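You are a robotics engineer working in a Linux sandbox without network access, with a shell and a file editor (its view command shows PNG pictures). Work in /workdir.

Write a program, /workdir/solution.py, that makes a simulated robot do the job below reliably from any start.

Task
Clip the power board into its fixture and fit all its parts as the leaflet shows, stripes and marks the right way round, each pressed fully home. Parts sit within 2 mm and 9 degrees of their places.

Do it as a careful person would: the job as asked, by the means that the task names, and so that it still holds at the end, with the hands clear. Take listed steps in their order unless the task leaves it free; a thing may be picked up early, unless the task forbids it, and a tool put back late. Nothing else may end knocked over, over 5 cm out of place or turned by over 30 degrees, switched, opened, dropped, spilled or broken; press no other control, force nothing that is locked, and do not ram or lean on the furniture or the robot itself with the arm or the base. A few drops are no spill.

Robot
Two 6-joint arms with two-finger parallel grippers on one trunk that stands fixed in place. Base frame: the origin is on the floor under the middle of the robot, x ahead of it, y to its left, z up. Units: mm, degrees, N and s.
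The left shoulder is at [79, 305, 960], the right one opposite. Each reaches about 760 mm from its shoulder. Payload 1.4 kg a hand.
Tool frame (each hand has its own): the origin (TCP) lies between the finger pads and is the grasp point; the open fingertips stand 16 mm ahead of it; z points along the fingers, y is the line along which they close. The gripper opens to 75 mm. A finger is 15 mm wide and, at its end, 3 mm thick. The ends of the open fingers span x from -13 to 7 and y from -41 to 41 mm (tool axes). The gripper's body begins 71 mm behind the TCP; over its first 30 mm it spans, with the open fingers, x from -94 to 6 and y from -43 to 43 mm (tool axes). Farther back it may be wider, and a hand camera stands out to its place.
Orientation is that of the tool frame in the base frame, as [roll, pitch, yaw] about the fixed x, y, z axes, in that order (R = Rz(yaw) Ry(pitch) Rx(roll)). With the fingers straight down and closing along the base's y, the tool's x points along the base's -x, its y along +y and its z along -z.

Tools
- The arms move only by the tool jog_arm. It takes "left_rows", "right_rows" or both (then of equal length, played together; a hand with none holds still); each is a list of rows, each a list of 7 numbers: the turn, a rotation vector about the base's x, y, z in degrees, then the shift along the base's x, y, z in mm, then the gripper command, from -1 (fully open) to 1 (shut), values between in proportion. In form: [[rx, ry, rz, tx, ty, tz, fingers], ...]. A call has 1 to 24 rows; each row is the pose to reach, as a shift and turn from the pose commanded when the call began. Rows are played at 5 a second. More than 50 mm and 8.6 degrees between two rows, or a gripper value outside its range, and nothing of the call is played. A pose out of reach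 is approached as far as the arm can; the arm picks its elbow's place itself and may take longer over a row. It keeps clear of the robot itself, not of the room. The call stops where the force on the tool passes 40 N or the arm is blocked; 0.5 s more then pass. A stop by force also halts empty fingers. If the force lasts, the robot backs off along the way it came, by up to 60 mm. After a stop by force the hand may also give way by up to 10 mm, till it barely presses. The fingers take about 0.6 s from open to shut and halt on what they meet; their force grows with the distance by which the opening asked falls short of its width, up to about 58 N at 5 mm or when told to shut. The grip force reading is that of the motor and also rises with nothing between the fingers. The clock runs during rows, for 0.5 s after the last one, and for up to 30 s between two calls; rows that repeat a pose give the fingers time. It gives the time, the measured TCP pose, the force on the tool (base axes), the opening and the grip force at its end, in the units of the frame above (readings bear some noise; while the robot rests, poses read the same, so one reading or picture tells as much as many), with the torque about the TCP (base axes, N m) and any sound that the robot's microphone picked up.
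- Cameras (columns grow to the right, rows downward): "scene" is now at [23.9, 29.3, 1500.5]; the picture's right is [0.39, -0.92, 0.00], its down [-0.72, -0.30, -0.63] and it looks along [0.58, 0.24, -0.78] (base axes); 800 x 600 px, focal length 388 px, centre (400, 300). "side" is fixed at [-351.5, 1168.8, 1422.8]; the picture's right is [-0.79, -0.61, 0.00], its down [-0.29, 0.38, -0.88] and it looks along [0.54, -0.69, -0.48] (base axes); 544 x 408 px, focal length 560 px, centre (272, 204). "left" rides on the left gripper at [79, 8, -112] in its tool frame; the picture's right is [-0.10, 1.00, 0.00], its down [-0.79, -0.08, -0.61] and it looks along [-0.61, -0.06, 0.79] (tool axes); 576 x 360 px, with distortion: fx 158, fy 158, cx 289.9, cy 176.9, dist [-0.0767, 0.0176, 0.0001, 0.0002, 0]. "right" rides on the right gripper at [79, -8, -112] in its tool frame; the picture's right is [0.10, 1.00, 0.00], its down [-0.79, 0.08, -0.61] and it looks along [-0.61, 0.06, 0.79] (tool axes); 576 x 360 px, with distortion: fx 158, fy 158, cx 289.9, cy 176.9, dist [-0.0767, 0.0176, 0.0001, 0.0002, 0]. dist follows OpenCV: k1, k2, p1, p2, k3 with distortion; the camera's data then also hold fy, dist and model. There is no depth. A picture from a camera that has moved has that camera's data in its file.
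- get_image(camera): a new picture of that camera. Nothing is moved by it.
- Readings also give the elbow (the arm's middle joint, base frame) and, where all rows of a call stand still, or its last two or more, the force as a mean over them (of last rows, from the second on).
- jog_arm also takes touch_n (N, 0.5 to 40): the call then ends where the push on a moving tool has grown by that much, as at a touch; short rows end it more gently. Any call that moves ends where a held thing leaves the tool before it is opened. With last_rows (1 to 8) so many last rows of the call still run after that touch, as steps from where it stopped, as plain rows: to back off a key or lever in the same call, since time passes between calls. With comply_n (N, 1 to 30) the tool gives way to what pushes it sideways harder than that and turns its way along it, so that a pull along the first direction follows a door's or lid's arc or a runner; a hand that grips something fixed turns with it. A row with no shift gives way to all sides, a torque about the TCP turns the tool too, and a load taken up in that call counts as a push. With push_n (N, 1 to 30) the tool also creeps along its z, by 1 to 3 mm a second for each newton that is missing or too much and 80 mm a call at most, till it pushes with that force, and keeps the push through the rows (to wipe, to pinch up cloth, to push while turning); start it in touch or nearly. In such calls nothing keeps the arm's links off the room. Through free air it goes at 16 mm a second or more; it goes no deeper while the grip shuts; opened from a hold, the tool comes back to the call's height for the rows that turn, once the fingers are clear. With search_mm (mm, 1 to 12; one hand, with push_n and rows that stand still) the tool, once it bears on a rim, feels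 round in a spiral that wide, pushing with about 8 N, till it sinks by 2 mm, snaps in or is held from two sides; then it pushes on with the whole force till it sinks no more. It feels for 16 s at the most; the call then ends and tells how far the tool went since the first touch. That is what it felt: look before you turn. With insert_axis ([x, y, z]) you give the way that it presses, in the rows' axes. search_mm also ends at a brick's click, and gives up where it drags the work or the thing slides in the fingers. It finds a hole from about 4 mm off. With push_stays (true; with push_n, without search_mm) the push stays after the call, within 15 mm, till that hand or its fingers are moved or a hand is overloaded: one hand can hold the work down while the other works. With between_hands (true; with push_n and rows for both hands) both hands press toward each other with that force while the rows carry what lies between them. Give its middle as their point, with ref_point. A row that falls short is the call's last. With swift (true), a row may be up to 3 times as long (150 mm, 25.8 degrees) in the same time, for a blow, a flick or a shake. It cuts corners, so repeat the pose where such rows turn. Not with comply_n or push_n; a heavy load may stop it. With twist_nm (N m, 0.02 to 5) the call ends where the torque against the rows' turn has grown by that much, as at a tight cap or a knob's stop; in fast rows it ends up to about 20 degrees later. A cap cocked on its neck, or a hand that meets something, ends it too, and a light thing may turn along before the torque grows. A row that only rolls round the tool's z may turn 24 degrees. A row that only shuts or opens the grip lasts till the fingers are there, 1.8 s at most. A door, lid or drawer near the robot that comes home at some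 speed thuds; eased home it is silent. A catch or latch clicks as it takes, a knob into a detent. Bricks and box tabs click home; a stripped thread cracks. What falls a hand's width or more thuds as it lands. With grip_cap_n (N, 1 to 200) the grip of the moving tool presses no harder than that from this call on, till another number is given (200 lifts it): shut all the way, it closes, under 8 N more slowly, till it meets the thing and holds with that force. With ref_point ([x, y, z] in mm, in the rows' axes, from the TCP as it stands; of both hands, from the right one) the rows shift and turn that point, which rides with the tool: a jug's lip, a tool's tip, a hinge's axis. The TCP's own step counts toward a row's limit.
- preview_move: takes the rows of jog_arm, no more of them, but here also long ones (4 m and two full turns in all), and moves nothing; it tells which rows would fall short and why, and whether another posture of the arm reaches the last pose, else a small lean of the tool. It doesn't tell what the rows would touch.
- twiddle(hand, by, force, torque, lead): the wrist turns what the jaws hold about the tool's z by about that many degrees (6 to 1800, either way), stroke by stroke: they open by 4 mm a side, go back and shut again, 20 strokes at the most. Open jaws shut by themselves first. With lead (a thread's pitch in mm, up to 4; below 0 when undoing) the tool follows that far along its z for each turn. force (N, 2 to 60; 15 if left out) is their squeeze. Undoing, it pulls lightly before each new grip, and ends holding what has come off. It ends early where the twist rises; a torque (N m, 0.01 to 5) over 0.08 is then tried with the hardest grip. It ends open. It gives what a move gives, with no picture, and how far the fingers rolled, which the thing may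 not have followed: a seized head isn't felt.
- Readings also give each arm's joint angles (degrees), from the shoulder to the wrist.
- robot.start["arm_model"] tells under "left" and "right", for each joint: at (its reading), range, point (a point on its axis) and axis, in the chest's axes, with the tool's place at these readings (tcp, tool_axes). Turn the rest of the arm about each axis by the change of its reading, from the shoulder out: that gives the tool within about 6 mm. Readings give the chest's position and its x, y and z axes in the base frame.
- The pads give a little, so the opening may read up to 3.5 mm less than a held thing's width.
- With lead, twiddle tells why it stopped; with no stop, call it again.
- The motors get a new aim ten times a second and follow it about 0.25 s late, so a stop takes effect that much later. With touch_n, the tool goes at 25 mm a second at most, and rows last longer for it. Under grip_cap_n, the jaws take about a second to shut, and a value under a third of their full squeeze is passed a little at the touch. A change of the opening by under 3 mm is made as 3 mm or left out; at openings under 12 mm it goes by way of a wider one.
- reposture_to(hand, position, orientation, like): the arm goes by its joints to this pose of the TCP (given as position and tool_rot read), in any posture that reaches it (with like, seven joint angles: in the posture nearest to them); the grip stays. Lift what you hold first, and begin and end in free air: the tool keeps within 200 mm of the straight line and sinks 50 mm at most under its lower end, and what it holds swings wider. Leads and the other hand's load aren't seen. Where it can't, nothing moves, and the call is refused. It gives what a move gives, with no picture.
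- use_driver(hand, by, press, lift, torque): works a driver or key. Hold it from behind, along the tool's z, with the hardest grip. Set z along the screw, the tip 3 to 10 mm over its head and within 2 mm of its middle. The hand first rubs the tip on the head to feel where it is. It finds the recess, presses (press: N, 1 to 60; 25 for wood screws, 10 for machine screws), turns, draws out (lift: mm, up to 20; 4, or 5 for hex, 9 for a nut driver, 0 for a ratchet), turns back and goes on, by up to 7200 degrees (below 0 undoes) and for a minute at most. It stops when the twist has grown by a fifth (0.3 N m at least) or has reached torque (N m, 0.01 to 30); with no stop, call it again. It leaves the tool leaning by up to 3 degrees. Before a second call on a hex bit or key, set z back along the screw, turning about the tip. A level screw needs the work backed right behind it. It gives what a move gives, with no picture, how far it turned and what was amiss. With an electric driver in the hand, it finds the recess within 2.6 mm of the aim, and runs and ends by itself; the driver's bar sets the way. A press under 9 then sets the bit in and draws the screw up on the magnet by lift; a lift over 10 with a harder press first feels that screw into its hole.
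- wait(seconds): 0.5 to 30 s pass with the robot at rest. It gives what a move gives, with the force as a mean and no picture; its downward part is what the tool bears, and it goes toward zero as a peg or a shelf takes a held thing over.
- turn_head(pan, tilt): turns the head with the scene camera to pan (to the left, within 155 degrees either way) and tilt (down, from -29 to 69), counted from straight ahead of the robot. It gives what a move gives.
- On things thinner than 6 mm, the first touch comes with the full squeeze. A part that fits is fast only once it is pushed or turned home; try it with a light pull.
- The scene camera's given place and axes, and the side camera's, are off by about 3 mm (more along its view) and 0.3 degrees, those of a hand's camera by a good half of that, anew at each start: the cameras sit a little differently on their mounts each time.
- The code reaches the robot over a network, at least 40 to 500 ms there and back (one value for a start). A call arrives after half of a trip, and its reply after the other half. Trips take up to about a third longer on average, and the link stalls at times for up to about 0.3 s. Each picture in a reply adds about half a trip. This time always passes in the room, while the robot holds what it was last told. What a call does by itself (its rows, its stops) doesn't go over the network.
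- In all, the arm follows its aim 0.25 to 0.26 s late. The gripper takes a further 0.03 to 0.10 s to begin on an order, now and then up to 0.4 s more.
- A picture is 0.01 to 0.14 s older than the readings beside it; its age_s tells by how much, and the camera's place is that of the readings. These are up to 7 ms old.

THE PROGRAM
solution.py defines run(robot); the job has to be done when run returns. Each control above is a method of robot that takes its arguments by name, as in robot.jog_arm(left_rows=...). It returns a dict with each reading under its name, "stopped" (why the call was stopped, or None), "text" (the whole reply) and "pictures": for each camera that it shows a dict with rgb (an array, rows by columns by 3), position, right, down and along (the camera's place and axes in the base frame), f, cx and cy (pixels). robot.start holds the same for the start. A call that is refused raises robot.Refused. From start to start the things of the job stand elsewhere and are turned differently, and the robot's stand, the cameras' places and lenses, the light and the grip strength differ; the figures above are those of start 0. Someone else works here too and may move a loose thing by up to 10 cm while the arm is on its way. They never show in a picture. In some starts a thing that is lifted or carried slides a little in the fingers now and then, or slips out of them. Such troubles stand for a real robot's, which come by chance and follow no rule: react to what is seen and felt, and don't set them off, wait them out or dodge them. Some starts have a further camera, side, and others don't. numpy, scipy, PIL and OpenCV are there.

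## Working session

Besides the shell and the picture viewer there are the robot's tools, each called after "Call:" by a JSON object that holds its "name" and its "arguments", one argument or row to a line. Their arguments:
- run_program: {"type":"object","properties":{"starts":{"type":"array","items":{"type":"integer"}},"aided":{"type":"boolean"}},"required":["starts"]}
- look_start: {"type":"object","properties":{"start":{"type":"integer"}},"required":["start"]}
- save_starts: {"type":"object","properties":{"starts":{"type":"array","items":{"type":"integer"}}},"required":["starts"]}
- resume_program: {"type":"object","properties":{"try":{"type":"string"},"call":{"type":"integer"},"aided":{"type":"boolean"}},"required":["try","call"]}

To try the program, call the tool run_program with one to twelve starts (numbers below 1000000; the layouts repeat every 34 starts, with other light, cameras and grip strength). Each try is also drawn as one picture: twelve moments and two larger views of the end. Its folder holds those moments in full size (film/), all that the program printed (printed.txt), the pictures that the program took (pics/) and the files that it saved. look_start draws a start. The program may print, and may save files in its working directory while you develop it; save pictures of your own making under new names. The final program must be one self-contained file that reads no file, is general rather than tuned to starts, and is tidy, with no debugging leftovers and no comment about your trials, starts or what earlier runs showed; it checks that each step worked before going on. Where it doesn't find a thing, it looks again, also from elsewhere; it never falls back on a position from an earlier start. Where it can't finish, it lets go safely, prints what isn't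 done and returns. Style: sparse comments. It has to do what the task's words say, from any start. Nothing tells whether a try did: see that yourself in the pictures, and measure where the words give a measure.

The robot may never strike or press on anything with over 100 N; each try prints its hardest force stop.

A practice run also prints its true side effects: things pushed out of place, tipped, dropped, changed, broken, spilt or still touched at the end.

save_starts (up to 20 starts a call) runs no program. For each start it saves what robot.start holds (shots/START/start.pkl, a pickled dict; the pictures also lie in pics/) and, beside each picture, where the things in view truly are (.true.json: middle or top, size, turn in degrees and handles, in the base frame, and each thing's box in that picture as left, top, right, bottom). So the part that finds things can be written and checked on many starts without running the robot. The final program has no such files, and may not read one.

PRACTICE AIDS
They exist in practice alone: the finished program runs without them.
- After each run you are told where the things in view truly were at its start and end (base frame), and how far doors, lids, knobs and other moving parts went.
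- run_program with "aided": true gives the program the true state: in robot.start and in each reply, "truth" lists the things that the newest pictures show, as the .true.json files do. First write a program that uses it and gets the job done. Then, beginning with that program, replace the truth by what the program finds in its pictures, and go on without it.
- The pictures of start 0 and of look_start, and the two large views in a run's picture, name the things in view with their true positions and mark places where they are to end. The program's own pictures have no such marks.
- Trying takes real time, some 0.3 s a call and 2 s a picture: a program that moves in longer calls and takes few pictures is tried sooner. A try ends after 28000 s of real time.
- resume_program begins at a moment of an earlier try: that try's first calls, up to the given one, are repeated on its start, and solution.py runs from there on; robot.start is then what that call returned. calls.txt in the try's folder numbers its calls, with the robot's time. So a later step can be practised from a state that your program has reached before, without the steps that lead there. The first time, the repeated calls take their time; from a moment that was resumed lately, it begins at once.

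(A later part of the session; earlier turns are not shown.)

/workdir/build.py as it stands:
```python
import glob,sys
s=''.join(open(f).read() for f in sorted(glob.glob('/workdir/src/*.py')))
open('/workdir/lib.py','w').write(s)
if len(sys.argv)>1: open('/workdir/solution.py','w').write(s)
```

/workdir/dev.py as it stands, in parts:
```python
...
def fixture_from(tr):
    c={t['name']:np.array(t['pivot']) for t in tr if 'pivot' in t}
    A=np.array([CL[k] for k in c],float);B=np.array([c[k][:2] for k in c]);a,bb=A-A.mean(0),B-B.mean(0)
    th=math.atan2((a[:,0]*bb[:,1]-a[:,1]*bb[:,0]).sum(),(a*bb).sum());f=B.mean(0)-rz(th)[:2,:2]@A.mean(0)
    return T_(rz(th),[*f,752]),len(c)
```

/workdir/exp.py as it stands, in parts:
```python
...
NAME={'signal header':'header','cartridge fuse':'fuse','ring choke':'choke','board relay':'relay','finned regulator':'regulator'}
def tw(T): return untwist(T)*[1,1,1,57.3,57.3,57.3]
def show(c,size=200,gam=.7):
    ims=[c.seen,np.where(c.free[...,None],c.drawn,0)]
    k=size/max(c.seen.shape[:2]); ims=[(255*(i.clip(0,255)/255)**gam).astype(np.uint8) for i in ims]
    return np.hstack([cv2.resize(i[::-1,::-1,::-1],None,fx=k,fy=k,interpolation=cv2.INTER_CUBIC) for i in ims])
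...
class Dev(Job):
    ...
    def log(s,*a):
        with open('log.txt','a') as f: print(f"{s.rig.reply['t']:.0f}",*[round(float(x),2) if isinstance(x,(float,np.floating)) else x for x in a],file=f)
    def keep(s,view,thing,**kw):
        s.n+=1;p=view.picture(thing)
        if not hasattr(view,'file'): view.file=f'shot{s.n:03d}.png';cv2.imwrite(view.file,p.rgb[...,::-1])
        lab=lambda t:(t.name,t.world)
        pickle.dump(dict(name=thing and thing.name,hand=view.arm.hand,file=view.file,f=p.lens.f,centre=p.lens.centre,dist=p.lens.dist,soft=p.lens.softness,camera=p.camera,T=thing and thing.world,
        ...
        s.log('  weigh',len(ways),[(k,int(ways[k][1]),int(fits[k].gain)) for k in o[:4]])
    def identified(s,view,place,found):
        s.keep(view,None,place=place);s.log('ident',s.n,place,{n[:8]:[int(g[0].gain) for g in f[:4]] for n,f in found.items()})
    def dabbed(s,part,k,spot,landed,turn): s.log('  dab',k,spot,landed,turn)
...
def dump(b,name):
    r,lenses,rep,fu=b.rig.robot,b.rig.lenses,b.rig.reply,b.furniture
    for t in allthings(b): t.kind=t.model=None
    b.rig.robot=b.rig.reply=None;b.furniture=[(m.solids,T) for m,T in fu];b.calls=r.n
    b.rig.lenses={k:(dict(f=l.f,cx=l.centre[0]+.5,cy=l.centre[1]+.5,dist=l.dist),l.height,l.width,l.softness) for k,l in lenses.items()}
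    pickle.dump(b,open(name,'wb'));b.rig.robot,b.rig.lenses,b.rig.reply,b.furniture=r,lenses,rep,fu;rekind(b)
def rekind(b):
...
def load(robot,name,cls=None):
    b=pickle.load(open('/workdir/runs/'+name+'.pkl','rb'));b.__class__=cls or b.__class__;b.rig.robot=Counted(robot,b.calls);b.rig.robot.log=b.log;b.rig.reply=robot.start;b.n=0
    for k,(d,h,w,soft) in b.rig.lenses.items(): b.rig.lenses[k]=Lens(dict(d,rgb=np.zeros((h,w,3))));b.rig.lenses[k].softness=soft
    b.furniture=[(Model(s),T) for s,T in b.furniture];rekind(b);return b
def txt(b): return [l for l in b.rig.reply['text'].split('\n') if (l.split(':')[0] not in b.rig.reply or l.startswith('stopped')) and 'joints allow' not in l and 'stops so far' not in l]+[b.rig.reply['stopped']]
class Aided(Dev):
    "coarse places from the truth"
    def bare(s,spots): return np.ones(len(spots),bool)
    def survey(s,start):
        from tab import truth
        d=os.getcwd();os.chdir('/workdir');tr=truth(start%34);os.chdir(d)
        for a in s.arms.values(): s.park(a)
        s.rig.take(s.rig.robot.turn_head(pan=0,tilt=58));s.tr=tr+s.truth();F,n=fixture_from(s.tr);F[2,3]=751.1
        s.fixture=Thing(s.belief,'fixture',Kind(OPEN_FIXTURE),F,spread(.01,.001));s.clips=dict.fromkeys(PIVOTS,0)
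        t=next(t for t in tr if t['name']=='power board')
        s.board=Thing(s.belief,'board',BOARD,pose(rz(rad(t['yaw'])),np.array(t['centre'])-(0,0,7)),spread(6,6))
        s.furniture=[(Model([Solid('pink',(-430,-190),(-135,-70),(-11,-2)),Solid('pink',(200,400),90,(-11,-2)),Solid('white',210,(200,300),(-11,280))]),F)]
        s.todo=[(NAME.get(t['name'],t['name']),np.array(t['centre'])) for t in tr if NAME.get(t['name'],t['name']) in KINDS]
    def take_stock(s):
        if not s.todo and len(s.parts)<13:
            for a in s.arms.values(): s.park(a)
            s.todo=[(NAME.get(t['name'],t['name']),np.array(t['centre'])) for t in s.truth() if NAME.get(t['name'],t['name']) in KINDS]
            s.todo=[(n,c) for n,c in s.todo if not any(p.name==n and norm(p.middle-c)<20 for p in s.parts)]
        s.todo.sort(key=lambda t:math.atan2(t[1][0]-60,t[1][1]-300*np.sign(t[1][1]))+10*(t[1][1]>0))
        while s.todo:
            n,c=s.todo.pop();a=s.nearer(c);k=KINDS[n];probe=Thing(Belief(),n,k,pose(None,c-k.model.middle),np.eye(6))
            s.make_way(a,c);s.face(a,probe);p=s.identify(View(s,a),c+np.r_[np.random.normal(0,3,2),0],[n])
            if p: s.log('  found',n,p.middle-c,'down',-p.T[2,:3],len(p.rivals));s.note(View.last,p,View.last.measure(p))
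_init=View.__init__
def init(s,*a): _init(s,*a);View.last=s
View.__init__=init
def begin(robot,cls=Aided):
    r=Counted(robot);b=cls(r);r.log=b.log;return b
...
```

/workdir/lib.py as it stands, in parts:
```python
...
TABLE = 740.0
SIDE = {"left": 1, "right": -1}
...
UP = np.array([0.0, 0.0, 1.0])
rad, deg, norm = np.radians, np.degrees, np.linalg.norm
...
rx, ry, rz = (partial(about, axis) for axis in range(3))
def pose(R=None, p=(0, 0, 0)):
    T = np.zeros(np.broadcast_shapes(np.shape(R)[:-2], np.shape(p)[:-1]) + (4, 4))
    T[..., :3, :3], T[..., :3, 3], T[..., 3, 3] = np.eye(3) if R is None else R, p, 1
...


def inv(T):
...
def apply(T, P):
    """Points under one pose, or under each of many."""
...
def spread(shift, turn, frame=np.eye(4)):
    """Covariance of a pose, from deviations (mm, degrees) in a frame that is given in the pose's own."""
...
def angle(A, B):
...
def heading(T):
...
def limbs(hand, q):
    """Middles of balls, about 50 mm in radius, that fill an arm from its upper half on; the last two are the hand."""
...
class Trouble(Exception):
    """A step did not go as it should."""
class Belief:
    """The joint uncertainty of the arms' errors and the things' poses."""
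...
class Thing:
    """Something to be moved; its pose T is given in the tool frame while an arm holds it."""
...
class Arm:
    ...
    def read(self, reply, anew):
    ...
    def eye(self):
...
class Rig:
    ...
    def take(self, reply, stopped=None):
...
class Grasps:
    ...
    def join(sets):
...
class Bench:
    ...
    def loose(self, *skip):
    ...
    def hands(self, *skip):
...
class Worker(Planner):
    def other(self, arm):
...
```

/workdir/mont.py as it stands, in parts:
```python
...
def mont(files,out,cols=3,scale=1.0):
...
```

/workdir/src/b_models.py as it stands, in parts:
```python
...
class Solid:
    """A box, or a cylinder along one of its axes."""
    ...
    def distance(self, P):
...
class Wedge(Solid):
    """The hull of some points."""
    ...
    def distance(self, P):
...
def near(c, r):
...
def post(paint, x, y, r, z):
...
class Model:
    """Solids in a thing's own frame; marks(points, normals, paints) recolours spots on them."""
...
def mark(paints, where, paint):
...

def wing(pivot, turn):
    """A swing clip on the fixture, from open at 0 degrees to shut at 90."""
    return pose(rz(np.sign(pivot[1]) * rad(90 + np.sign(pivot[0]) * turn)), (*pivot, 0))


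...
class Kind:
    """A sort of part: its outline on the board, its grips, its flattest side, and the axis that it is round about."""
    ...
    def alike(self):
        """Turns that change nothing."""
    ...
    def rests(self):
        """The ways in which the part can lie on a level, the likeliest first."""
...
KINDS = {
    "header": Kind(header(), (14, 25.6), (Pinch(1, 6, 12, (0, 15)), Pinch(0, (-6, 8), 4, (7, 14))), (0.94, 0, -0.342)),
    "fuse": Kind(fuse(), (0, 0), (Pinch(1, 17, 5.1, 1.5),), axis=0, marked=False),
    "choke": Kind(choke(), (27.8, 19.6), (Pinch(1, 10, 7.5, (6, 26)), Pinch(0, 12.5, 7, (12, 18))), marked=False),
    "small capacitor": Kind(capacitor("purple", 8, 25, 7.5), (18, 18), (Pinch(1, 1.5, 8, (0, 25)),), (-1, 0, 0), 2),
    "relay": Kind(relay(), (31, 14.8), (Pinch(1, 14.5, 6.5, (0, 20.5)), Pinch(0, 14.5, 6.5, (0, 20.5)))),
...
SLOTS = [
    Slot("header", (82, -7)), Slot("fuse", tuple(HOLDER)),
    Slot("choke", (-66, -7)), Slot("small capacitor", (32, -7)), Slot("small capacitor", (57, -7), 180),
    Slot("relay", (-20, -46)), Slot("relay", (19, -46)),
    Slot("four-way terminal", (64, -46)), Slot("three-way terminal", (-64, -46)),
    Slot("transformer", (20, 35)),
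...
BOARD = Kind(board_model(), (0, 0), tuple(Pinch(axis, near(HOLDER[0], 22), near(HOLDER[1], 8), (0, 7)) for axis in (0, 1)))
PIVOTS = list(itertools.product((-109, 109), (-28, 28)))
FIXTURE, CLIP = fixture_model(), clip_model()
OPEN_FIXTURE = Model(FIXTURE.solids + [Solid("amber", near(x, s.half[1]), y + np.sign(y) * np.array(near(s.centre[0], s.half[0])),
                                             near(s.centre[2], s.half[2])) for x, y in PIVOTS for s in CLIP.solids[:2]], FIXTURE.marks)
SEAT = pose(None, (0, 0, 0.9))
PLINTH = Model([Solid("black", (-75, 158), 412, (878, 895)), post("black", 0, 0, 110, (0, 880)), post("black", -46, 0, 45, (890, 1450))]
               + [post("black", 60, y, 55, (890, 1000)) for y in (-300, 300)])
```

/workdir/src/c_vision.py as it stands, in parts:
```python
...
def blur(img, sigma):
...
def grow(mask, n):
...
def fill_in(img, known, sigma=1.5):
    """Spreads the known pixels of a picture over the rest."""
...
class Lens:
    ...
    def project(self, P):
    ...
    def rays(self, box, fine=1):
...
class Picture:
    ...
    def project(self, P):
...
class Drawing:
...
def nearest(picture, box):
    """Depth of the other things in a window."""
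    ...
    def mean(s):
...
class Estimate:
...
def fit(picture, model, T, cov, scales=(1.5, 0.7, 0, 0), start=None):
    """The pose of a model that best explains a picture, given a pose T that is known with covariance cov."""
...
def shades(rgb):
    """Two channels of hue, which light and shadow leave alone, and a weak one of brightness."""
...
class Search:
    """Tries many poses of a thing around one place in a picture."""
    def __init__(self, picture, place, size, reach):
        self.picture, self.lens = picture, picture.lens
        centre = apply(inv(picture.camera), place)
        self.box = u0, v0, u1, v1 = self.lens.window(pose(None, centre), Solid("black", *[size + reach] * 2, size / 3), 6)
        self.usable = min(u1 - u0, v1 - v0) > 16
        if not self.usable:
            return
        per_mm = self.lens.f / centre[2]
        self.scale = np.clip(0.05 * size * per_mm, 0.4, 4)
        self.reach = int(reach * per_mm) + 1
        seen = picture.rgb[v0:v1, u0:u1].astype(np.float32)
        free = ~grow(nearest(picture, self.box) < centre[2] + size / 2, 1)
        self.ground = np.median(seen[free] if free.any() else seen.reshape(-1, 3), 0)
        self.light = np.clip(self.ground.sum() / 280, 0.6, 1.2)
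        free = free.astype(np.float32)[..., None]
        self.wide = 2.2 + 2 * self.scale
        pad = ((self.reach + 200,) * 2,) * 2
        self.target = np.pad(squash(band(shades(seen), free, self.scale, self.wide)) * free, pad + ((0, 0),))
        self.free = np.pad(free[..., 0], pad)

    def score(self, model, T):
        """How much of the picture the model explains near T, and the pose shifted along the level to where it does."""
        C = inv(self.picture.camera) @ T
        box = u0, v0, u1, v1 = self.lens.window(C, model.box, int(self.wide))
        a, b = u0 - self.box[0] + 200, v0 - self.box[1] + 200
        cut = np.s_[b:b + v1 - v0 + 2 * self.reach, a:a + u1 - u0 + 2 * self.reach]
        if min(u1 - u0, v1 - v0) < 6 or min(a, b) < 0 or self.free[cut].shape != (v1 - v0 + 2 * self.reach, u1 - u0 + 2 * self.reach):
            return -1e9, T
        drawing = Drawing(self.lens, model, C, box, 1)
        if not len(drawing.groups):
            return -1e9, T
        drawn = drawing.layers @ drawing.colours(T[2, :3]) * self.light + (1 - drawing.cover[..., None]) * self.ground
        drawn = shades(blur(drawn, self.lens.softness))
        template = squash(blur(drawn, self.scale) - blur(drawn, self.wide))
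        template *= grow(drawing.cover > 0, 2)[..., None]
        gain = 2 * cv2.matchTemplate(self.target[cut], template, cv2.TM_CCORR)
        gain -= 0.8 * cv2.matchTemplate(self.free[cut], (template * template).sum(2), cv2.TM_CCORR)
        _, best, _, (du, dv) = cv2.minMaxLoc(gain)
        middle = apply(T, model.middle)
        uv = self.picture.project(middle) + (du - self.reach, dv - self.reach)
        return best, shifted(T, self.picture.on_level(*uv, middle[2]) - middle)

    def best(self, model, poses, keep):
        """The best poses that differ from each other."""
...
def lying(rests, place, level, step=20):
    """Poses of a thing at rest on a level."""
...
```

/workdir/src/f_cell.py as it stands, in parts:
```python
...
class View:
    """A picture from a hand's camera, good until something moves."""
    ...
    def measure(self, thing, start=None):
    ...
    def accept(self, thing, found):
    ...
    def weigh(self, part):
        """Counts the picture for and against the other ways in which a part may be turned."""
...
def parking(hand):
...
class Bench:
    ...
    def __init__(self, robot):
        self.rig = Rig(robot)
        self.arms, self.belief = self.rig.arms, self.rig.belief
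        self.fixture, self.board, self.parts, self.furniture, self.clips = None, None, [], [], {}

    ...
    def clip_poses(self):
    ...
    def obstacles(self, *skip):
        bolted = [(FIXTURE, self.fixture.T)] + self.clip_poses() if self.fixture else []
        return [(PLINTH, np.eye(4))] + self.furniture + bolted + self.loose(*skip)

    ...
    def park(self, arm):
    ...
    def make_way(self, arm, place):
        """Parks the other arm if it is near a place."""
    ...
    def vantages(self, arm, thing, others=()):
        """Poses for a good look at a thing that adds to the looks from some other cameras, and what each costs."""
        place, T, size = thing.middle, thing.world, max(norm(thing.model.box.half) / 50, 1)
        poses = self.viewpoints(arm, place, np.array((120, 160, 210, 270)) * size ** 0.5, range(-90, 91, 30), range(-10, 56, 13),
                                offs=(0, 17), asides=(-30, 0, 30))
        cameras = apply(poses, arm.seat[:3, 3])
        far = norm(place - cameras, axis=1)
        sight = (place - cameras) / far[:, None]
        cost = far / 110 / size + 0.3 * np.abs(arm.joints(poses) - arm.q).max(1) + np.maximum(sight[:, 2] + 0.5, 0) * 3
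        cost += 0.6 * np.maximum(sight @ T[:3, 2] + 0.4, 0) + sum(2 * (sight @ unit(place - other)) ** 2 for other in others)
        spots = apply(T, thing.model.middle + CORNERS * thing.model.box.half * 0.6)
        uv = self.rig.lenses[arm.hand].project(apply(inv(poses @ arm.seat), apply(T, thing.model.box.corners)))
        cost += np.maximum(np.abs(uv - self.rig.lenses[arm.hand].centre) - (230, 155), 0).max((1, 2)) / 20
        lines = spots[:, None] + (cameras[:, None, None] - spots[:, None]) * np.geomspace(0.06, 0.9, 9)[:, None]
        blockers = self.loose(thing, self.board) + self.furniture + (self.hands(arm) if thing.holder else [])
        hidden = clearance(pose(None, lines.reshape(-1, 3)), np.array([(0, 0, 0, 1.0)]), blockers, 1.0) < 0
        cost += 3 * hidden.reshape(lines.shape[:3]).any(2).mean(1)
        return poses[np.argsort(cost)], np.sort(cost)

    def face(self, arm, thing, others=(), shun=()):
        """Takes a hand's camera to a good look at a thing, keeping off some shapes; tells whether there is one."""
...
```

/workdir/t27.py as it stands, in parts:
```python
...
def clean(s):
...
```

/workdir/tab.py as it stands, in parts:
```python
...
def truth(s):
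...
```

View /workdir/v/a.png

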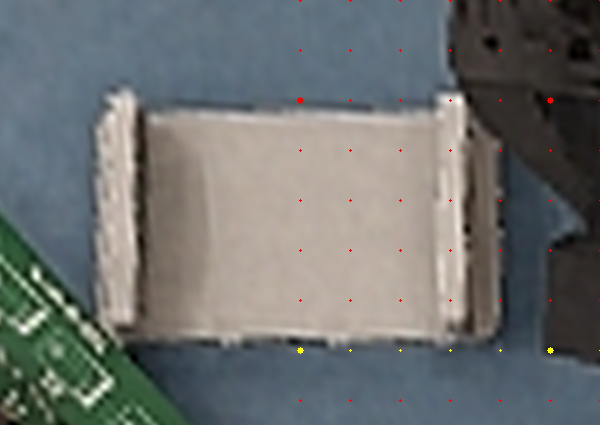

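```bash
cd /workdir && python - <<'E'
def sub(f,a,b,n=1):
    s=open(f).read(); assert a in s,(f,a); open(f,'w').write(s.replace(a,b,n))
v='src/c_vision.py'
sub(v,"        pad = ((self.reach + 200,) * 2,) * 2\n","        self.pad = int(size * per_mm)\n        pad = ((self.pad,) * 2,) * 2\n")
sub(v,'''        a, b = u0 - self.box[0] + 200, v0 - self.box[1] + 200
        cut = np.s_[b:b + v1 - v0 + 2 * self.reach, a:a + u1 - u0 + 2 * self.reach]
        if min(u1 - u0, v1 - v0) < 6 or min(a, b) < 0 or self.free[cut].shape != (v1 - v0 + 2 * self.reach, u1 - u0 + 2 * self.reach):
            return -1e9, T
''','''        corner, size = np.array([u0 - self.box[0], v0 - self.box[1]]) + self.pad, np.array([u1 - u0, v1 - v0])
        lo, hi = np.maximum(corner - self.reach, 0), np.minimum(corner + size + self.reach, self.free.shape[::-1])
        cut = np.s_[lo[1]:hi[1], lo[0]:hi[0]]
        if size.min() < 6 or (hi - lo < size).any():
            return -1e9, T
''')
sub(v,"_, best, _, (du, dv) = cv2.minMaxLoc(gain)","_, best, _, spot = cv2.minMaxLoc(gain)")
sub(v,"+ (du - self.reach, dv - self.reach)","+ spot + lo - corner")
sub(v,"Solid(\"black\", *[size + reach] * 2, size / 3)","Solid(\"black\", *[size + reach] * 2, min(size / 3, 15))")
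sub(v,"self.scale = np.clip(0.05 * size * per_mm, 0.4, 4)","self.scale = np.clip(min(0.05 * size, 4) * per_mm, 0.4, 4)")
m='src/b_models.py'
sub(m,'''SEAT = pose(''','''LEAFLET = Model([Wedge("white", [(x, y + t, z) for x in (-211, 211) for y, z in ((0, 0), (168, 255)) for t in (0, 6)])])
PLATES = (Model([Solid("pink", 100, 90, (0, 9)), Solid("pink", (-98, -60), (-61, -43), (9, 18))]), Model([Solid("pink", 120, 32, (0, 9))]))
REST = Model([Solid("white", 75, 45, (0, 3))] + [Solid("white", (s * 63, s * 75), 45, (0, 22)) for s in (-1, 1)])
SEAT = pose(''')
sub(m,"PLINTH = Model([Solid(\"black\", (-75, 158), 412, (878, 895))","PLINTH = Model([Solid(\"black\", (-75, 160), 414, (878, 895))")
E
cat > src/g_find.py <<'E'


# ---------------------------------------------------------------- finding the things

class Map:
    """The table as a picture shows it, redrawn from straight above."""

    STEP = 2.0
    LEVEL = TABLE + 9
    LENS = Lens({"f": 5000 / STEP, "cx": 420, "cy": 210, "rgb": np.zeros((420, 840))})
    CAMERA = pose(np.array([[0, -1, 0], [-1, 0, 0], [0, 0, -1]]), (500, 0, LEVEL + 5000))
    POINTS = apply(CAMERA, 5000 * LENS.rays((0, 0, 840, 420)))

    def __init__(self, picture):
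        self.source, self.uv = picture, picture.project(self.POINTS).astype(np.float32)
        whole = (0, 0, picture.lens.width, picture.lens.height)
        self.free = ~grow(np.isfinite(nearest(picture, whole)), 2)
        self.shown = (self.warp(self.free) > 0.99) & (norm(self.POINTS - picture.camera[:3, 3], axis=2) < 1.9 * (picture.camera[2, 3] - TABLE))
        rgb = self.warp(picture.rgb)
        hues = shades(blur(rgb, 1.5))[..., :2]
        bluish = self.shown & (hues[..., 1] < -10)
        self.colour = np.median(rgb[bluish], 0) if bluish.any() else np.zeros(3, np.float32)
        self.plain = self.shown & (norm(hues - shades(self.colour)[:2], axis=2) < 0.55 * norm(shades(self.colour)[:2]))
        self.picture = Picture(self.LENS, np.where(self.shown[..., None], rgb, self.colour), self.CAMERA)

    def warp(self, img):
        return cv2.remap(img.astype(np.float32), self.uv, None, cv2.INTER_LINEAR)

    def at(self, img, places):
        u, v = np.clip(self.picture.project(places).round().astype(int), 0, (839, 419)).T
        return img[v, u]

    def table(self):
        """The table's top, with all that is on it."""
        _, labels, stats, _ = cv2.connectedComponentsWithStats(cv2.erode(self.plain.astype(np.uint8), np.ones((5, 5))))
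        largest = 1 + np.argmax(stats[1:, cv2.CC_STAT_AREA])
        hull = cv2.convexHull(cv2.findNonZero((labels == largest).astype(np.uint8)))
        return cv2.fillConvexPoly(np.zeros(labels.shape, np.uint8), hull, 1) > 0

    def locate(self, model, level, yaws, tilt=0.1, keep=2):
        """Where a flat thing lies."""
        middle = self.CAMERA[:3, 3] * (1, 1, 0) + level * UP
        poses = [pose(rz(rad(yaw)), middle) for yaw in yaws]
        found = Search(self.picture, middle, norm(model.box.half), 800).best(model, poses, keep)
        fits = [fit(self.source, model, T, spread((8, 8, tilt), (tilt, tilt, 6)), (2.5, 1.5, 0.8, 0)) for _, T in found]
        return max(fits, key=lambda e: e.gain, default=Estimate(poses[0], None))

    def oddness(self, things):
        """How much each spot differs from the bare table and the big things on it."""
        seen = self.source.rgb.astype(np.float32)
        drawn, cover = np.zeros_like(seen), np.zeros(seen.shape[:2], bool)
        for model, T in things:
            c = fit(self.source, model, T, spread(2, 0.4), (1, 0, 0)).last
            if c:
                cut = np.s_[c.box[1]:c.box[3], c.box[0]:c.box[2]]
                drawn[cut][c.region], cover[cut][c.region] = c.drawn[c.region], True
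        table = np.where((cover | ~self.free)[..., None], fill_in(seen, self.free & ~cover, 8), seen).astype(np.uint8)
        size = 2 * int(40 * self.source.lens.f / (self.source.camera[2, 3] - TABLE)) + 1
        expected = shades(blur(np.where(cover[..., None], drawn, cv2.medianBlur(table, size)).astype(np.float32), 0.6))
        seen, around = shades(blur(seen, 0.6)), np.ones((3, 3))
        more, less = np.maximum(seen - cv2.dilate(expected, around), 0), np.maximum(cv2.erode(expected, around) - seen, 0)
        less[..., 2] *= np.where(cover, 1, 0.4)
        return self.warp(norm(more + less, axis=2)) * self.shown

    def blobs(self, oddness):
        """The places where something seems to lie, the plainest first."""
        strength, places = blur(np.minimum(oddness, 25), 2.5), []
        while strength.max() > 4 and len(places) < 30:
            _, peak, _, spot = cv2.minMaxLoc(strength)
            weight = cv2.circle(np.zeros_like(strength), spot, 11, 1, -1) * strength ** 2
            places.append(np.tensordot(weight, self.POINTS, 2) / weight.sum())
            places[-1] = np.r_[places[-1], peak]
            cv2.circle(strength, spot, 15, 0, -1)
        return places


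class Scout(Bench):
    def nearer(self, place):
        return self.arms["left" if place[1] > 0 else "right"]

    def bodies(self):
        """What hides the table from a camera: the robot, and the parts that are known."""
        arms = [(Model([Solid("black", *[near(c, 55) for c in P]) for P in limbs(arm.hand, arm.q)[:-2]]), np.eye(4)) for arm in self.arms.values()]
        return [(PLINTH, np.eye(4))] + arms + self.hands() + self.loose(self.board)

    def find_fixture(self, view):
        found = view.locate(OPEN_FIXTURE, TABLE + 11.1, range(-130, -45, 8))
        if found.match < 0.4:
            raise Trouble("the fixture is not to be seen")
        level = pose(rz(heading(found.T)), (*found.T[:2, 3], TABLE + 11.1))
        self.fixture = Thing(self.belief, "fixture", Kind(OPEN_FIXTURE), level, spread(0.01, 0.001))
        self.clips = dict.fromkeys(PIVOTS, 0)

    def find_board(self, view):
        found = view.locate(BOARD.model, TABLE + 18, range(0, 360, 10), 6, 3)
        if found.match < 0.3:
            raise Trouble("the board is not to be seen")
        self.board = Thing(self.belief, "board", BOARD, found.T, spread(6, 4))
        self.board.rivals = [(pose(rz(math.pi)), 0.0)]

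    def find_furniture(self, view):
        F, picture, furniture = self.fixture.T, view.source, []
        ahead = deg(heading(F))
        leaflets = []
        for x in (-120, 0, 120):
            foot = apply(F, (x, 240, 0)) * (1, 1, 0) + TABLE * UP
            poses = [pose(rz(rad(ahead + turn)), foot) for turn in range(-30, 31, 6)]
            leaflets += Search(picture, apply(poses[5], LEAFLET.middle), 280, 100).best(LEAFLET, poses, 1)
        fits = [fit(picture, LEAFLET, T, spread((12, 12, 0.1), (0.5, 0.1, 4)), (4, 2.5, 1.5, 0.8)) for _, T in leaflets]
        finds = [(LEAFLET, max(fits, key=lambda e: e.gain))] if fits else []
        for model, span in zip((*PLATES, REST), (45, 90, 90)):
            finds.append((model, view.locate(model, TABLE, ahead + np.arange(-span, span, 9))))
        self.furnished(finds)
        self.furniture = [(model, found.T) for model, found in finds if found.match > 0.3]

    def furnished(self, finds):
        pass
E
cat >> src/g_find.py <<'E'

    def ground(self, place, radius):
        """The lowest and the highest level that a thing at some place may lie on."""
        ring = np.array([(r * math.cos(a), r * math.sin(a)) for r in (0, radius / 2, radius) for a in rad(range(0, 360, 45))])
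        levels = np.arange(TABLE, TABLE + 25, 0.5)
        P = np.dstack([np.broadcast_to((place[:2] + ring)[:, None], (len(ring), len(levels), 2)), np.tile(levels, (len(ring), 1))])
        bases = [(FIXTURE, self.fixture.T)] + self.furniture + ([(BOARD.model, self.board.world)] if self.board else [])
        inside = np.any([model.distance(apply(inv(T), P)) < 0.25 for model, T in bases], 0)
        tops = np.where(inside, levels, TABLE).max(1)
        return tops.min(), tops.max()

    def guesses(self, picture, place, name, reach):
        """The poses in which a kind of part would explain a picture best, with the doubt that goes with each."""
        kind = KINDS[name]
        size, found = norm(kind.model.box.half), []
        low, high = self.ground(place, size)
        level, uneven = (low + high) / 2, min(high - low, 10)
        search = Search(picture, np.r_[place[:2], level + size / 2], size, reach)
        for _, T in search.best(kind.model, lying(kind.rests, place, level), 6):
            cov = spread((5, 5, 1 + uneven / 2), (5 + uneven, 5 + uneven, 12), pose(T[:3, :3].T, kind.model.middle))
            found.append((fit(picture, kind.model, T, cov + spread(0, 30 * (np.arange(3) == kind.axis)), (1.2, 0.7, 0, 0)), T, cov))
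        return sorted(found, key=lambda guess: -guess[0].gain)
E
cat > t28.py <<'E'
from vz2 import *
from t27 import clean
from tab import truth
class S(Dev):
    def __init__(s):
        s.belief=Belief();s.parts=[];s.board=None;s.arms={}
    def furnished(s,f): print(' furn',[(int(e.gain),round(float(e.match),2)) for m,e in f])
def outline(img,P,model,T,col):
    for so in model.solids[:2]:
        uv=P.project(apply(T,so.corners));cv2.polylines(img,[cv2.convexHull((uv*16).astype(np.int32))],True,col,1,cv2.LINE_AA,4)
def analyse(P,s,bodies=()):
    b=S();P.others=[(PLINTH,np.eye(4))]+list(bodies);t=time.time();M=Map(P);b.find_fixture(M);b.find_board(M);tr=truth(s%34)
    P.others.append((BOARD.model,b.board.T));b.find_furniture(M);P.others.pop();t1=time.time()
    F,n=fixture_from(tr);B=next(t for t in tr if t['name']=='power board')
    print(s,'fix',tw(inv(F)@b.fixture.T) if n>1 else b.fixture.T[:2,3],'board',b.board.T[:3,3]-B['centre'],round((deg(heading(b.board.T))-B['yaw']+180)%360-180))
    odd=M.oddness(b.furniture+[(OPEN_FIXTURE,b.fixture.T),(BOARD.model,b.board.T)])*M.table();bl=M.blobs(odd)
    C=np.array([t['centre'] for t in tr if NAME.get(t['name'],t['name']) in KINDS]);nm=[t['name'] for t in tr if NAME.get(t['name'],t['name']) in KINDS]
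    d=norm(np.array(bl)[:,None,:2]-C[:,:2],axis=2)
    print(' blobs',' '.join(f"{p[3]:.0f}"+(f"/{e.min():.0f}" if e.min()<22 else 'X') for p,e in zip(bl,d)),'missed',[nm[k] for k in np.flatnonzero(d.min(0)>22)],f'{t1-t:.1f} {time.time()-t1:.1f}s')
    img=M.picture.rgb[...,::-1].astype(np.uint8).copy()
    for m,T in b.furniture+[(BOARD.model,b.board.T)]: outline(img,M.picture,m,T,(0,255,255))
    o=cv2.cvtColor(np.clip(odd*8,0,255).astype(np.uint8),cv2.COLOR_GRAY2BGR)
    for p,e in zip(bl,d): cv2.circle(o,tuple(M.picture.project(p[:3]).astype(int).tolist()),12,(0,255,0) if e.min()<22 else (0,0,255))
    return img,o
if __name__=='__main__':
    mont([i for s in (7,12,22) for i in analyse(clean(s)[0],s)],'v/a.png',2,.75)
E
python build.py; rm -f v/*.png; OMP_NUM_THREADS=1 python t28.py
```

```text
 furn [(558, 0.5), (1122, 0.7), (985, 0.79), (419, 0.68)]
7 fix [ 1.28 -2.01 -0.9   0.    0.   -0.35] board [  0.92  -1.66 -12.59] -1
 blobs 25X 25X 25/15 25X 25X 25X 25/3 25X 25/5 25/1 25/4 25X 25X 25X 25/3 25X 25/3 25X 25X 25/4 25X 24X 24/2 24X 24/19 24/2 24X 24X 23/3 23X missed ['small capacitor', 'cartridge fuse'] 5.8 0.5s
 furn [(534, 0.67), (988, 0.79), (1115, 0.9), (323, 0.72)]
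12 fix [ 0.64 -3.4  -0.9   0.    0.    0.02] board [ -3.29  -4.07 -10.68] 0
 blobs 25X 25X 25/2 25X 25X 25X 25/5 25/6 25X 25X 25/6 25/6 25/5 25X 25/7 25X 25X 25/2 24X 24/8 24X 24X 23X 23X 23/9 23/3 22X 22X 21X 21/4 missed ['small capacitor'] 5.8 0.5s
 furn [(342, 0.55), (708, 0.66), (814, 0.79), (139, 0.43)]
22 fix [ 1.76  0.72 -0.9   0.    0.    0.52] board [  1.14  -1.63 -10.78] 0
 blobs 25X 25X 25X 25X 25/6 25X 25/6 25/3 25/3 25/10 25X 25X 25X 25X 25/4 25X 25X 25X 24/4 24X 24/3 23X 23X 23/2 23X 23X 23/1 22/1 22X 22X missed ['signal header', 'cartridge fuse'] 5.8 0.5s
```

View /workdir/v/a.png

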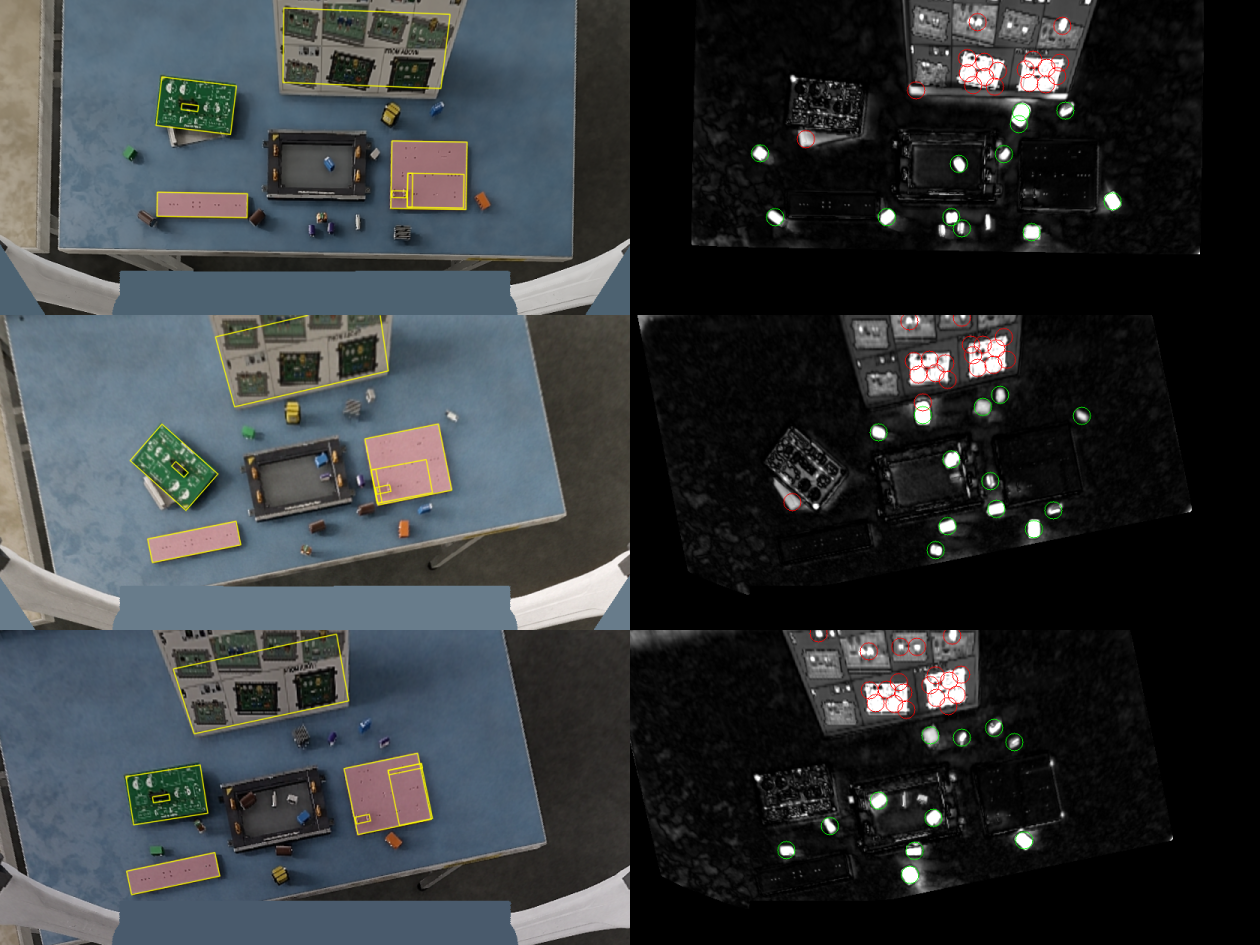

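```bash
cd /workdir && python - <<'E'
def sub(f,a,b,n=1):
    s=open(f).read(); assert a in s,(f,a); open(f,'w').write(s.replace(a,b,n))
m='src/b_models.py'
sub(m,'''LEAFLET = Model([Wedge("white", [(x, y + t, z) for x in (-211, 211) for y, z in ((0, 0), (168, 255)) for t in (0, 6)])])
''','LEAFLET = leaflet_model()\n')
sub(m,'''def wing(''','''def leaflet_model():
    def marks(P, N, paints):
        mark(paints, (np.abs(np.abs(P[:, 0] - 52) - 80) < 52) & (np.abs(P[:, 2] - 44) < 29), "black")
    return Model([Wedge("white", [(x, y + t, z) for x in (-211, 211) for y, z in ((0, 0), (168, 255)) for t in (0, 6)])], marks)


def wing(''')
g='src/g_find.py'
s=open(g).read()
s=s[:s.index('    def find_furniture')]+'''    def find_leaflet(self, picture):
        F, found = self.fixture.T, []
        for x in (-120, 0, 120):
            poses = [pose(F[:3, :3] @ rz(rad(turn)), apply(F, (x, 240, TABLE - F[2, 3]))) for turn in range(-30, 31, 6)]
            found += Search(picture, apply(poses[5], LEAFLET.middle), 280, 100).best(LEAFLET, poses, 1)
        fits = [fit(picture, LEAFLET, T, spread((12, 12, 0.1), (0.5, 0.1, 4)), (4, 2.5, 1.5, 0.8)) for _, T in found]
        self.furnished(fits)
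        return [(LEAFLET, e.T) for e in sorted(fits, key=lambda e: -e.gain)[:1] if e.match > 0.3]

    def furnished(self, finds):
        pass

    def survey(self, pan=0):
        """Goes over the whole table with the head's camera; gives the places where unknown things lie."""
        for arm in self.arms.values():
            self.park(arm)
        self.rig.take(self.rig.robot.turn_head(pan=pan, tilt=56))
        return self.chart(self.rig.picture("scene"))

    def chart(self, picture):
        picture.others = self.bodies()
        view = Map(picture)
        self.top = view.table()
        if not self.fixture:
            self.find_fixture(view)
        if not self.board:
            self.find_board(view)
        self.hiders = self.find_leaflet(picture)
        picture.others = picture.others + self.hiders
        self.furniture, ahead = [], deg(heading(self.fixture.T))
        for model in PLATES + (REST,) * self.mounted:
            found = Map(Picture(picture.lens, picture.rgb, picture.camera, picture.others + self.flats())).locate(
                model, TABLE, ahead + np.arange(-90, 90, 9)[5 * (model is PLATES[0]):][:20 - 9 * (model is PLATES[0])])
            self.furnished([found])
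            if found.match > 0.4:
                self.furniture.append((model, found.T))
        if not self.mounted:
            self.hiders.append((Model([Solid("white", 140, 105, (-40, -3))]), self.board.T))
        picture.others = self.bodies() + self.hiders
        view = Map(picture)
        oddness = view.oddness(self.flats()) * self.top
        self.plain = cv2.distanceTransform((self.top & view.plain & (oddness < 9)).astype(np.uint8), cv2.DIST_L2, 3) * Map.STEP
        self.charted(view, oddness)
        return view.blobs(oddness)

    def charted(self, *a):
        pass

    def flats(self):
        return self.furniture + [(FIXTURE, self.fixture.T)] + self.clip_poses() + [(BOARD.model, self.board.T)]

    def bare(self, spots):
        return Map.at(self.plain, spots) > 27

'''+s[s.index('    def ground'):]
s=s.replace('''    def at(self, img, places):
        u, v = np.clip(self.picture.project(places).round().astype(int), 0, (839, 419)).T''','''    @classmethod
    def at(cls, img, places):
        u, v = np.clip(cls.LENS.project(apply(inv(cls.CAMERA), places)).round().astype(int), 0, (839, 419)).T''')
s=s.replace('''            c = fit(self.source, model, T, spread(2, 0.4), (1, 0, 0)).last
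''','''            c = fit(self.source, model, T, spread(2, 0.4), (1, 0, 0)).last
''')
s=s.replace('''        for model in PLATES + (REST,) * self.mounted:
            found = Map(Picture(picture.lens, picture.rgb, picture.camera, picture.others + self.flats())).locate(
                model, TABLE, ahead + np.arange(-90, 90, 9)[5 * (model is PLATES[0]):][:20 - 9 * (model is PLATES[0])])
''','''        for model, span in zip(PLATES + (REST,) * self.mounted, (45, 90, 90)):
            rest = Map(Picture(picture.lens, picture.rgb, picture.camera, picture.others + self.flats()))
            found = rest.locate(model, TABLE, ahead + np.arange(-span, span, 9))
''')
s=s.replace("bases = [(FIXTURE, self.fixture.T)] + self.furniture + ([(BOARD.model, self.board.world)] if self.board else [])\n        inside = np.any([model.distance(apply(inv(T), P)) < 0.25 for model, T in bases], 0)",
"inside = np.any([model.distance(apply(inv(T), P)) < 0.25 for model, T in self.flats() if model is not CLIP], 0)")
s+='''
    def missing(self):
        return [name for name in KINDS if sum(part.name == name for part in self.parts) < sum(slot.kind == name for slot in SLOTS)]

    def identify(self, view, place):
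        """Takes stock of the part that a view shows at a place, if there is one."""
        picture, level = view.picture(), np.mean(self.ground(place, 15))
        search = Search(picture, np.r_[place[:2], level + 12], 30, 18)

        def likeness(name):
            kind = KINDS[name]
            return max((gain for gain, _ in search.best(kind.model, lying(kind.rests[:6:2], place, level, 30), 1)), default=0)

        likely = {name: likeness(name) for name in KINDS}
        names = [name for name in sorted(likely, key=likely.get)[-2:] if likely[name] > 0.5 * max(likely.values())]
        found = {name: guesses for name in names if (guesses := self.guesses(picture, place, name, 18))}
        self.identified(view, place, found, likely)
        name = max(found, key=lambda n: found[n][0][0].gain, default=None)
        if name not in self.missing() or found[name][0][0].match < 0.5:
            return None
        (best, T, cov), kind = found[name][0], KINDS[name]
        part = Thing(self.belief, name, kind, T, cov)
        self.parts.append(part)
        view.accept(part, view.measure(part, best.T))
        for F in kind.flips + [inv(best.T) @ other.T for other, _, _ in found[name][1:]]:
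            known = np.array([np.eye(4)] + [way for way, _ in part.rivals])
            if angle(F @ kind.alike[:, None], known).min() > 20:
                part.rivals.append((F, 0.0))
        view.weigh(part)
        return part

    def identified(self, *a):
        pass

    def inspect(self, places):
        """Takes a close look at each place that no known part accounts for."""
        self.unknown = [(LUMP.model, pose(None, (*place[:2], TABLE))) for place in places]
        while self.unknown and self.missing():
            model, T = self.unknown.pop(min(range(len(self.unknown)), key=lambda k: self.effort(self.unknown[k][1][:3, 3]) + 60 * k))
            place, arm = apply(T, model.middle), self.nearer(T[:3, 3])
            if any(part.model.distance(apply(inv(part.world), place)) < 9 for part in self.parts):
                continue
            lump = Thing(Belief(), "lump", LUMP, T, np.eye(6))
            self.make_way(arm, place)
            if self.face(arm, lump, shun=[(model, T)]):
                self.identify(View(self, arm), place)
        self.unknown = []

    def effort(self, place):
        return norm(self.nearer(place).tip - place)

    def take_stock(self):
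        self.inspect(self.survey())
'''
s=s.replace("""            found.append((fit(picture, kind.model, T, cov + spread(0, 30 * (np.arange(3) == kind.axis)), (1.2, 0.7, 0, 0)), T, cov))""","""            cov += spread(0, 30 * (np.arange(3) == kind.axis))
            found.append((fit(picture, kind.model, T, cov, (1.2, 0.7, 0, 0)), T, cov))""")
s=s.replace("""        strength, places = blur(np.minimum(oddness, 25), 2.5), []
        while strength.max() > 4 and len(places) < 30:""","""        strength, places = blur(np.minimum(oddness, 30), 2.5), []
        while strength.max() > 5 and len(places) < 25:""")
open(g,'w').write(s)
f='src/f_cell.py'
sub(f,"self.fixture, self.board, self.parts, self.furniture, self.clips = None, None, [], [], {}","self.fixture, self.board, self.clips, self.mounted = None, None, {}, False\n        self.parts, self.furniture, self.hiders, self.unknown = [], [], [], []")
sub(f,"return [(PLINTH, np.eye(4))] + self.furniture + bolted + self.loose(*skip)","return [(PLINTH, np.eye(4))] + self.furniture + self.hiders + self.unknown + bolted + self.loose(*skip)")
sub(f,"blockers = self.loose(thing, self.board) + self.furniture + ","blockers = self.loose(thing, self.board) + self.unknown + self.hiders[:1] + ")
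sub(m,"PIVOTS = ","LUMP = Kind(Model([post(\"black\", 0, 0, 20, (0, 32))]))\nPIVOTS = ")
E
sed -i 's/^class Aided(Dev):/class Aided0(Dev):/; s/def begin(robot,cls=Aided)/def begin(robot,cls=Dev)/' exp.py
python - <<'E'
def sub(f,a,b,n=1):
    s=open(f).read(); assert a in s,(f,a); open(f,'w').write(s.replace(a,b,n))
s=open('/workdir/exp.py').read();s=s[:s.index('class Aided0')]+s[s.index('_init=View.__init__'):];open('/workdir/exp.py','w').write(s)
sub('/workdir/exp.py',"""    def identified(s,view,place,found):
        s.keep(view,None,place=place);s.log('ident',s.n,place,{n[:8]:[int(g[0].gain) for g in f[:4]] for n,f in found.items()})""",
"""    def identified(s,view,place,found,likely):
        s.keep(view,None,place=place);s.log('ident',s.n,place[:2],{n[:8]:(int(likely[n]),round(float(f[0][0].match),2),[int(g[0].gain) for g in f[:3]]) for n,f in found.items()})
        for n,f in sorted(found.items(),key=lambda e:e[1][0][0].gain):
            if f[0][0].last: cv2.imwrite(f'fit{s.n:03d}.jpg',show(f[0][0].last))
    def furnished(s,f): s.log(' furn',[(int(e.gain),round(float(e.match),2)) for e in f])
    def charted(s,view,odd):
        s.n+=1;p=view.source;cv2.imwrite(f'scene{s.n:03d}.png',p.rgb[...,::-1]);pickle.dump((dict(f=p.lens.f,cx=p.lens.centre[0]+.5,cy=p.lens.centre[1]+.5),p.camera,{h:a.q for h,a in s.arms.items()}),open(f'scene{s.n:03d}.pkl','wb'))
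        cv2.imwrite(f'odd{s.n:03d}.jpg',np.vstack([view.picture.rgb[...,::-1].astype(np.uint8),cv2.cvtColor(np.clip(odd*8,0,255).astype(np.uint8),cv2.COLOR_GRAY2BGR)]))""")
sub('/workdir/exp.py',"r,lenses,rep,fu=b.rig.robot,b.rig.lenses,b.rig.reply,b.furniture","r,lenses,rep,fu=b.rig.robot,b.rig.lenses,b.rig.reply,(b.furniture,b.hiders)")
sub('/workdir/exp.py',"b.furniture=[(m.solids,T) for m,T in fu];","b.furniture,b.hiders=[[(m.solids,T) for m,T in x] for x in fu];")
sub('/workdir/exp.py',"b.rig.reply,b.furniture=r,lenses,rep,fu;","b.rig.reply,(b.furniture,b.hiders)=r,lenses,rep,fu;")
sub('/workdir/exp.py',"b.furniture=[(Model(s),T) for s,T in b.furniture];","b.furniture,b.hiders=[[(Model(s),T) for s,T in x] for x in (b.furniture,b.hiders)];")
s=open('/workdir/t28.py').read()
s=s[:s.index('class S')]+'''class S(Dev):
    def __init__(s,q=None):
        s.belief=Belief();s.parts=[];s.board=s.fixture=None;s.mounted=False;s.log=print;s.q=q;s.fu=[]
    def bodies(s):
        q=s.q or {h:parking(h) for h in SIDE}
        return [(PLINTH,np.eye(4))]+[(Model([Solid("black", *[near(c, 55) for c in P]) for P in limbs(h,q[h])]), np.eye(4)) for h in SIDE]
    def charted(s,view,odd): s.M,s.odd=view,odd
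    def furnished(s,f): s.fu.append(max(round(float(e.match),2) for e in f))
'''+s[s.index('def outline'):s.index('def analyse')]+'''def analyse(P,s,q=None):
    b=S(q);t=time.time();bl=b.chart(P);tr=truth(s%34);M,odd=b.M,b.odd
    F,n=fixture_from(tr);B=next(t for t in tr if t['name']=='power board')
    print(s,'fix',tw(inv(F)@b.fixture.T)[[0,1,5]] if n>1 else b.fixture.T[:2,3],'board',b.board.T[:3,3]-B['centre'],round((deg(heading(b.board.T))-B['yaw']+180)%360-180),b.fu)
    C=np.array([t['centre'] for t in tr if NAME.get(t['name'],t['name']) in KINDS]);nm=[t['name'] for t in tr if NAME.get(t['name'],t['name']) in KINDS]
    d=norm(np.array(bl)[:,None,:2]-C[:,:2],axis=2)
    print('  ',' '.join(f"{p[3]:.0f}"+(f"/{e.min():.0f}" if e.min()<22 else 'X') for p,e in zip(bl,d)),'missed',[nm[k] for k in np.flatnonzero(d.min(0)>22)],f'{time.time()-t:.1f}s')
    img=np.clip(M.warp(P.rgb)[...,::-1]*.6+odd[...,None]*5,0,255).astype(np.uint8)
    for m,T in b.furniture+b.hiders[:1]+[(BOARD.model,b.board.T)]: outline(img,M.picture,m,T,(0,255,255))
    for p,e in zip(bl,d): cv2.circle(img,tuple(M.picture.project(p[:3]).astype(int).tolist()),14,(0,255,0) if e.min()<22 else (0,0,255))
    return img
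if __name__=='__main__':
    mont([analyse(clean(s)[0],s) for s in (7,12,22)],'v/a.png',2,.7)
'''
open('/workdir/t28.py','w').write(s)
E
python build.py; rm -f v/*.png; OMP_NUM_THREADS=1 python t28.py
```

```text
7 fix [ 1.28 -2.01 -0.35] board [  0.92  -1.66 -12.59] -1 [0.39, 0.7, 0.79]
   30/15 30/5 30/3 30/1 30/4 30/3 30/3 29/3 28/18 28/2 28/3 26/3 26/3 26/4 14X 14X 12X 12X 12X 11X 11X 11X 11X 11X 11X missed [] 5.2s
12 fix [ 0.64 -3.4   0.02] board [ -3.29  -4.07 -10.68] 0 [0.57, 0.79, 0.9]
   30/1 30/5 30/6 30/6 30/6 30/5 29/2 28X 27/7 26/7 25/9 25/3 24/4 17X 15/3 13X 12X 12X 12X 12X 12X 11X 11X 11X 11X missed [] 5.3s
22 fix [1.76 0.72 0.52] board [  1.14  -1.63 -10.78] 0 [0.43, 0.66, 0.79]
   30/6 30/7 30/3 30/2 29/3 29/6 28/10 27/2 26/1 24/0 22/3 20X 17/2 16X 16X 14X 14X 13X 13X 12X 12X 12X 11X 11X 11X missed ['ring choke'] 5.2s
```

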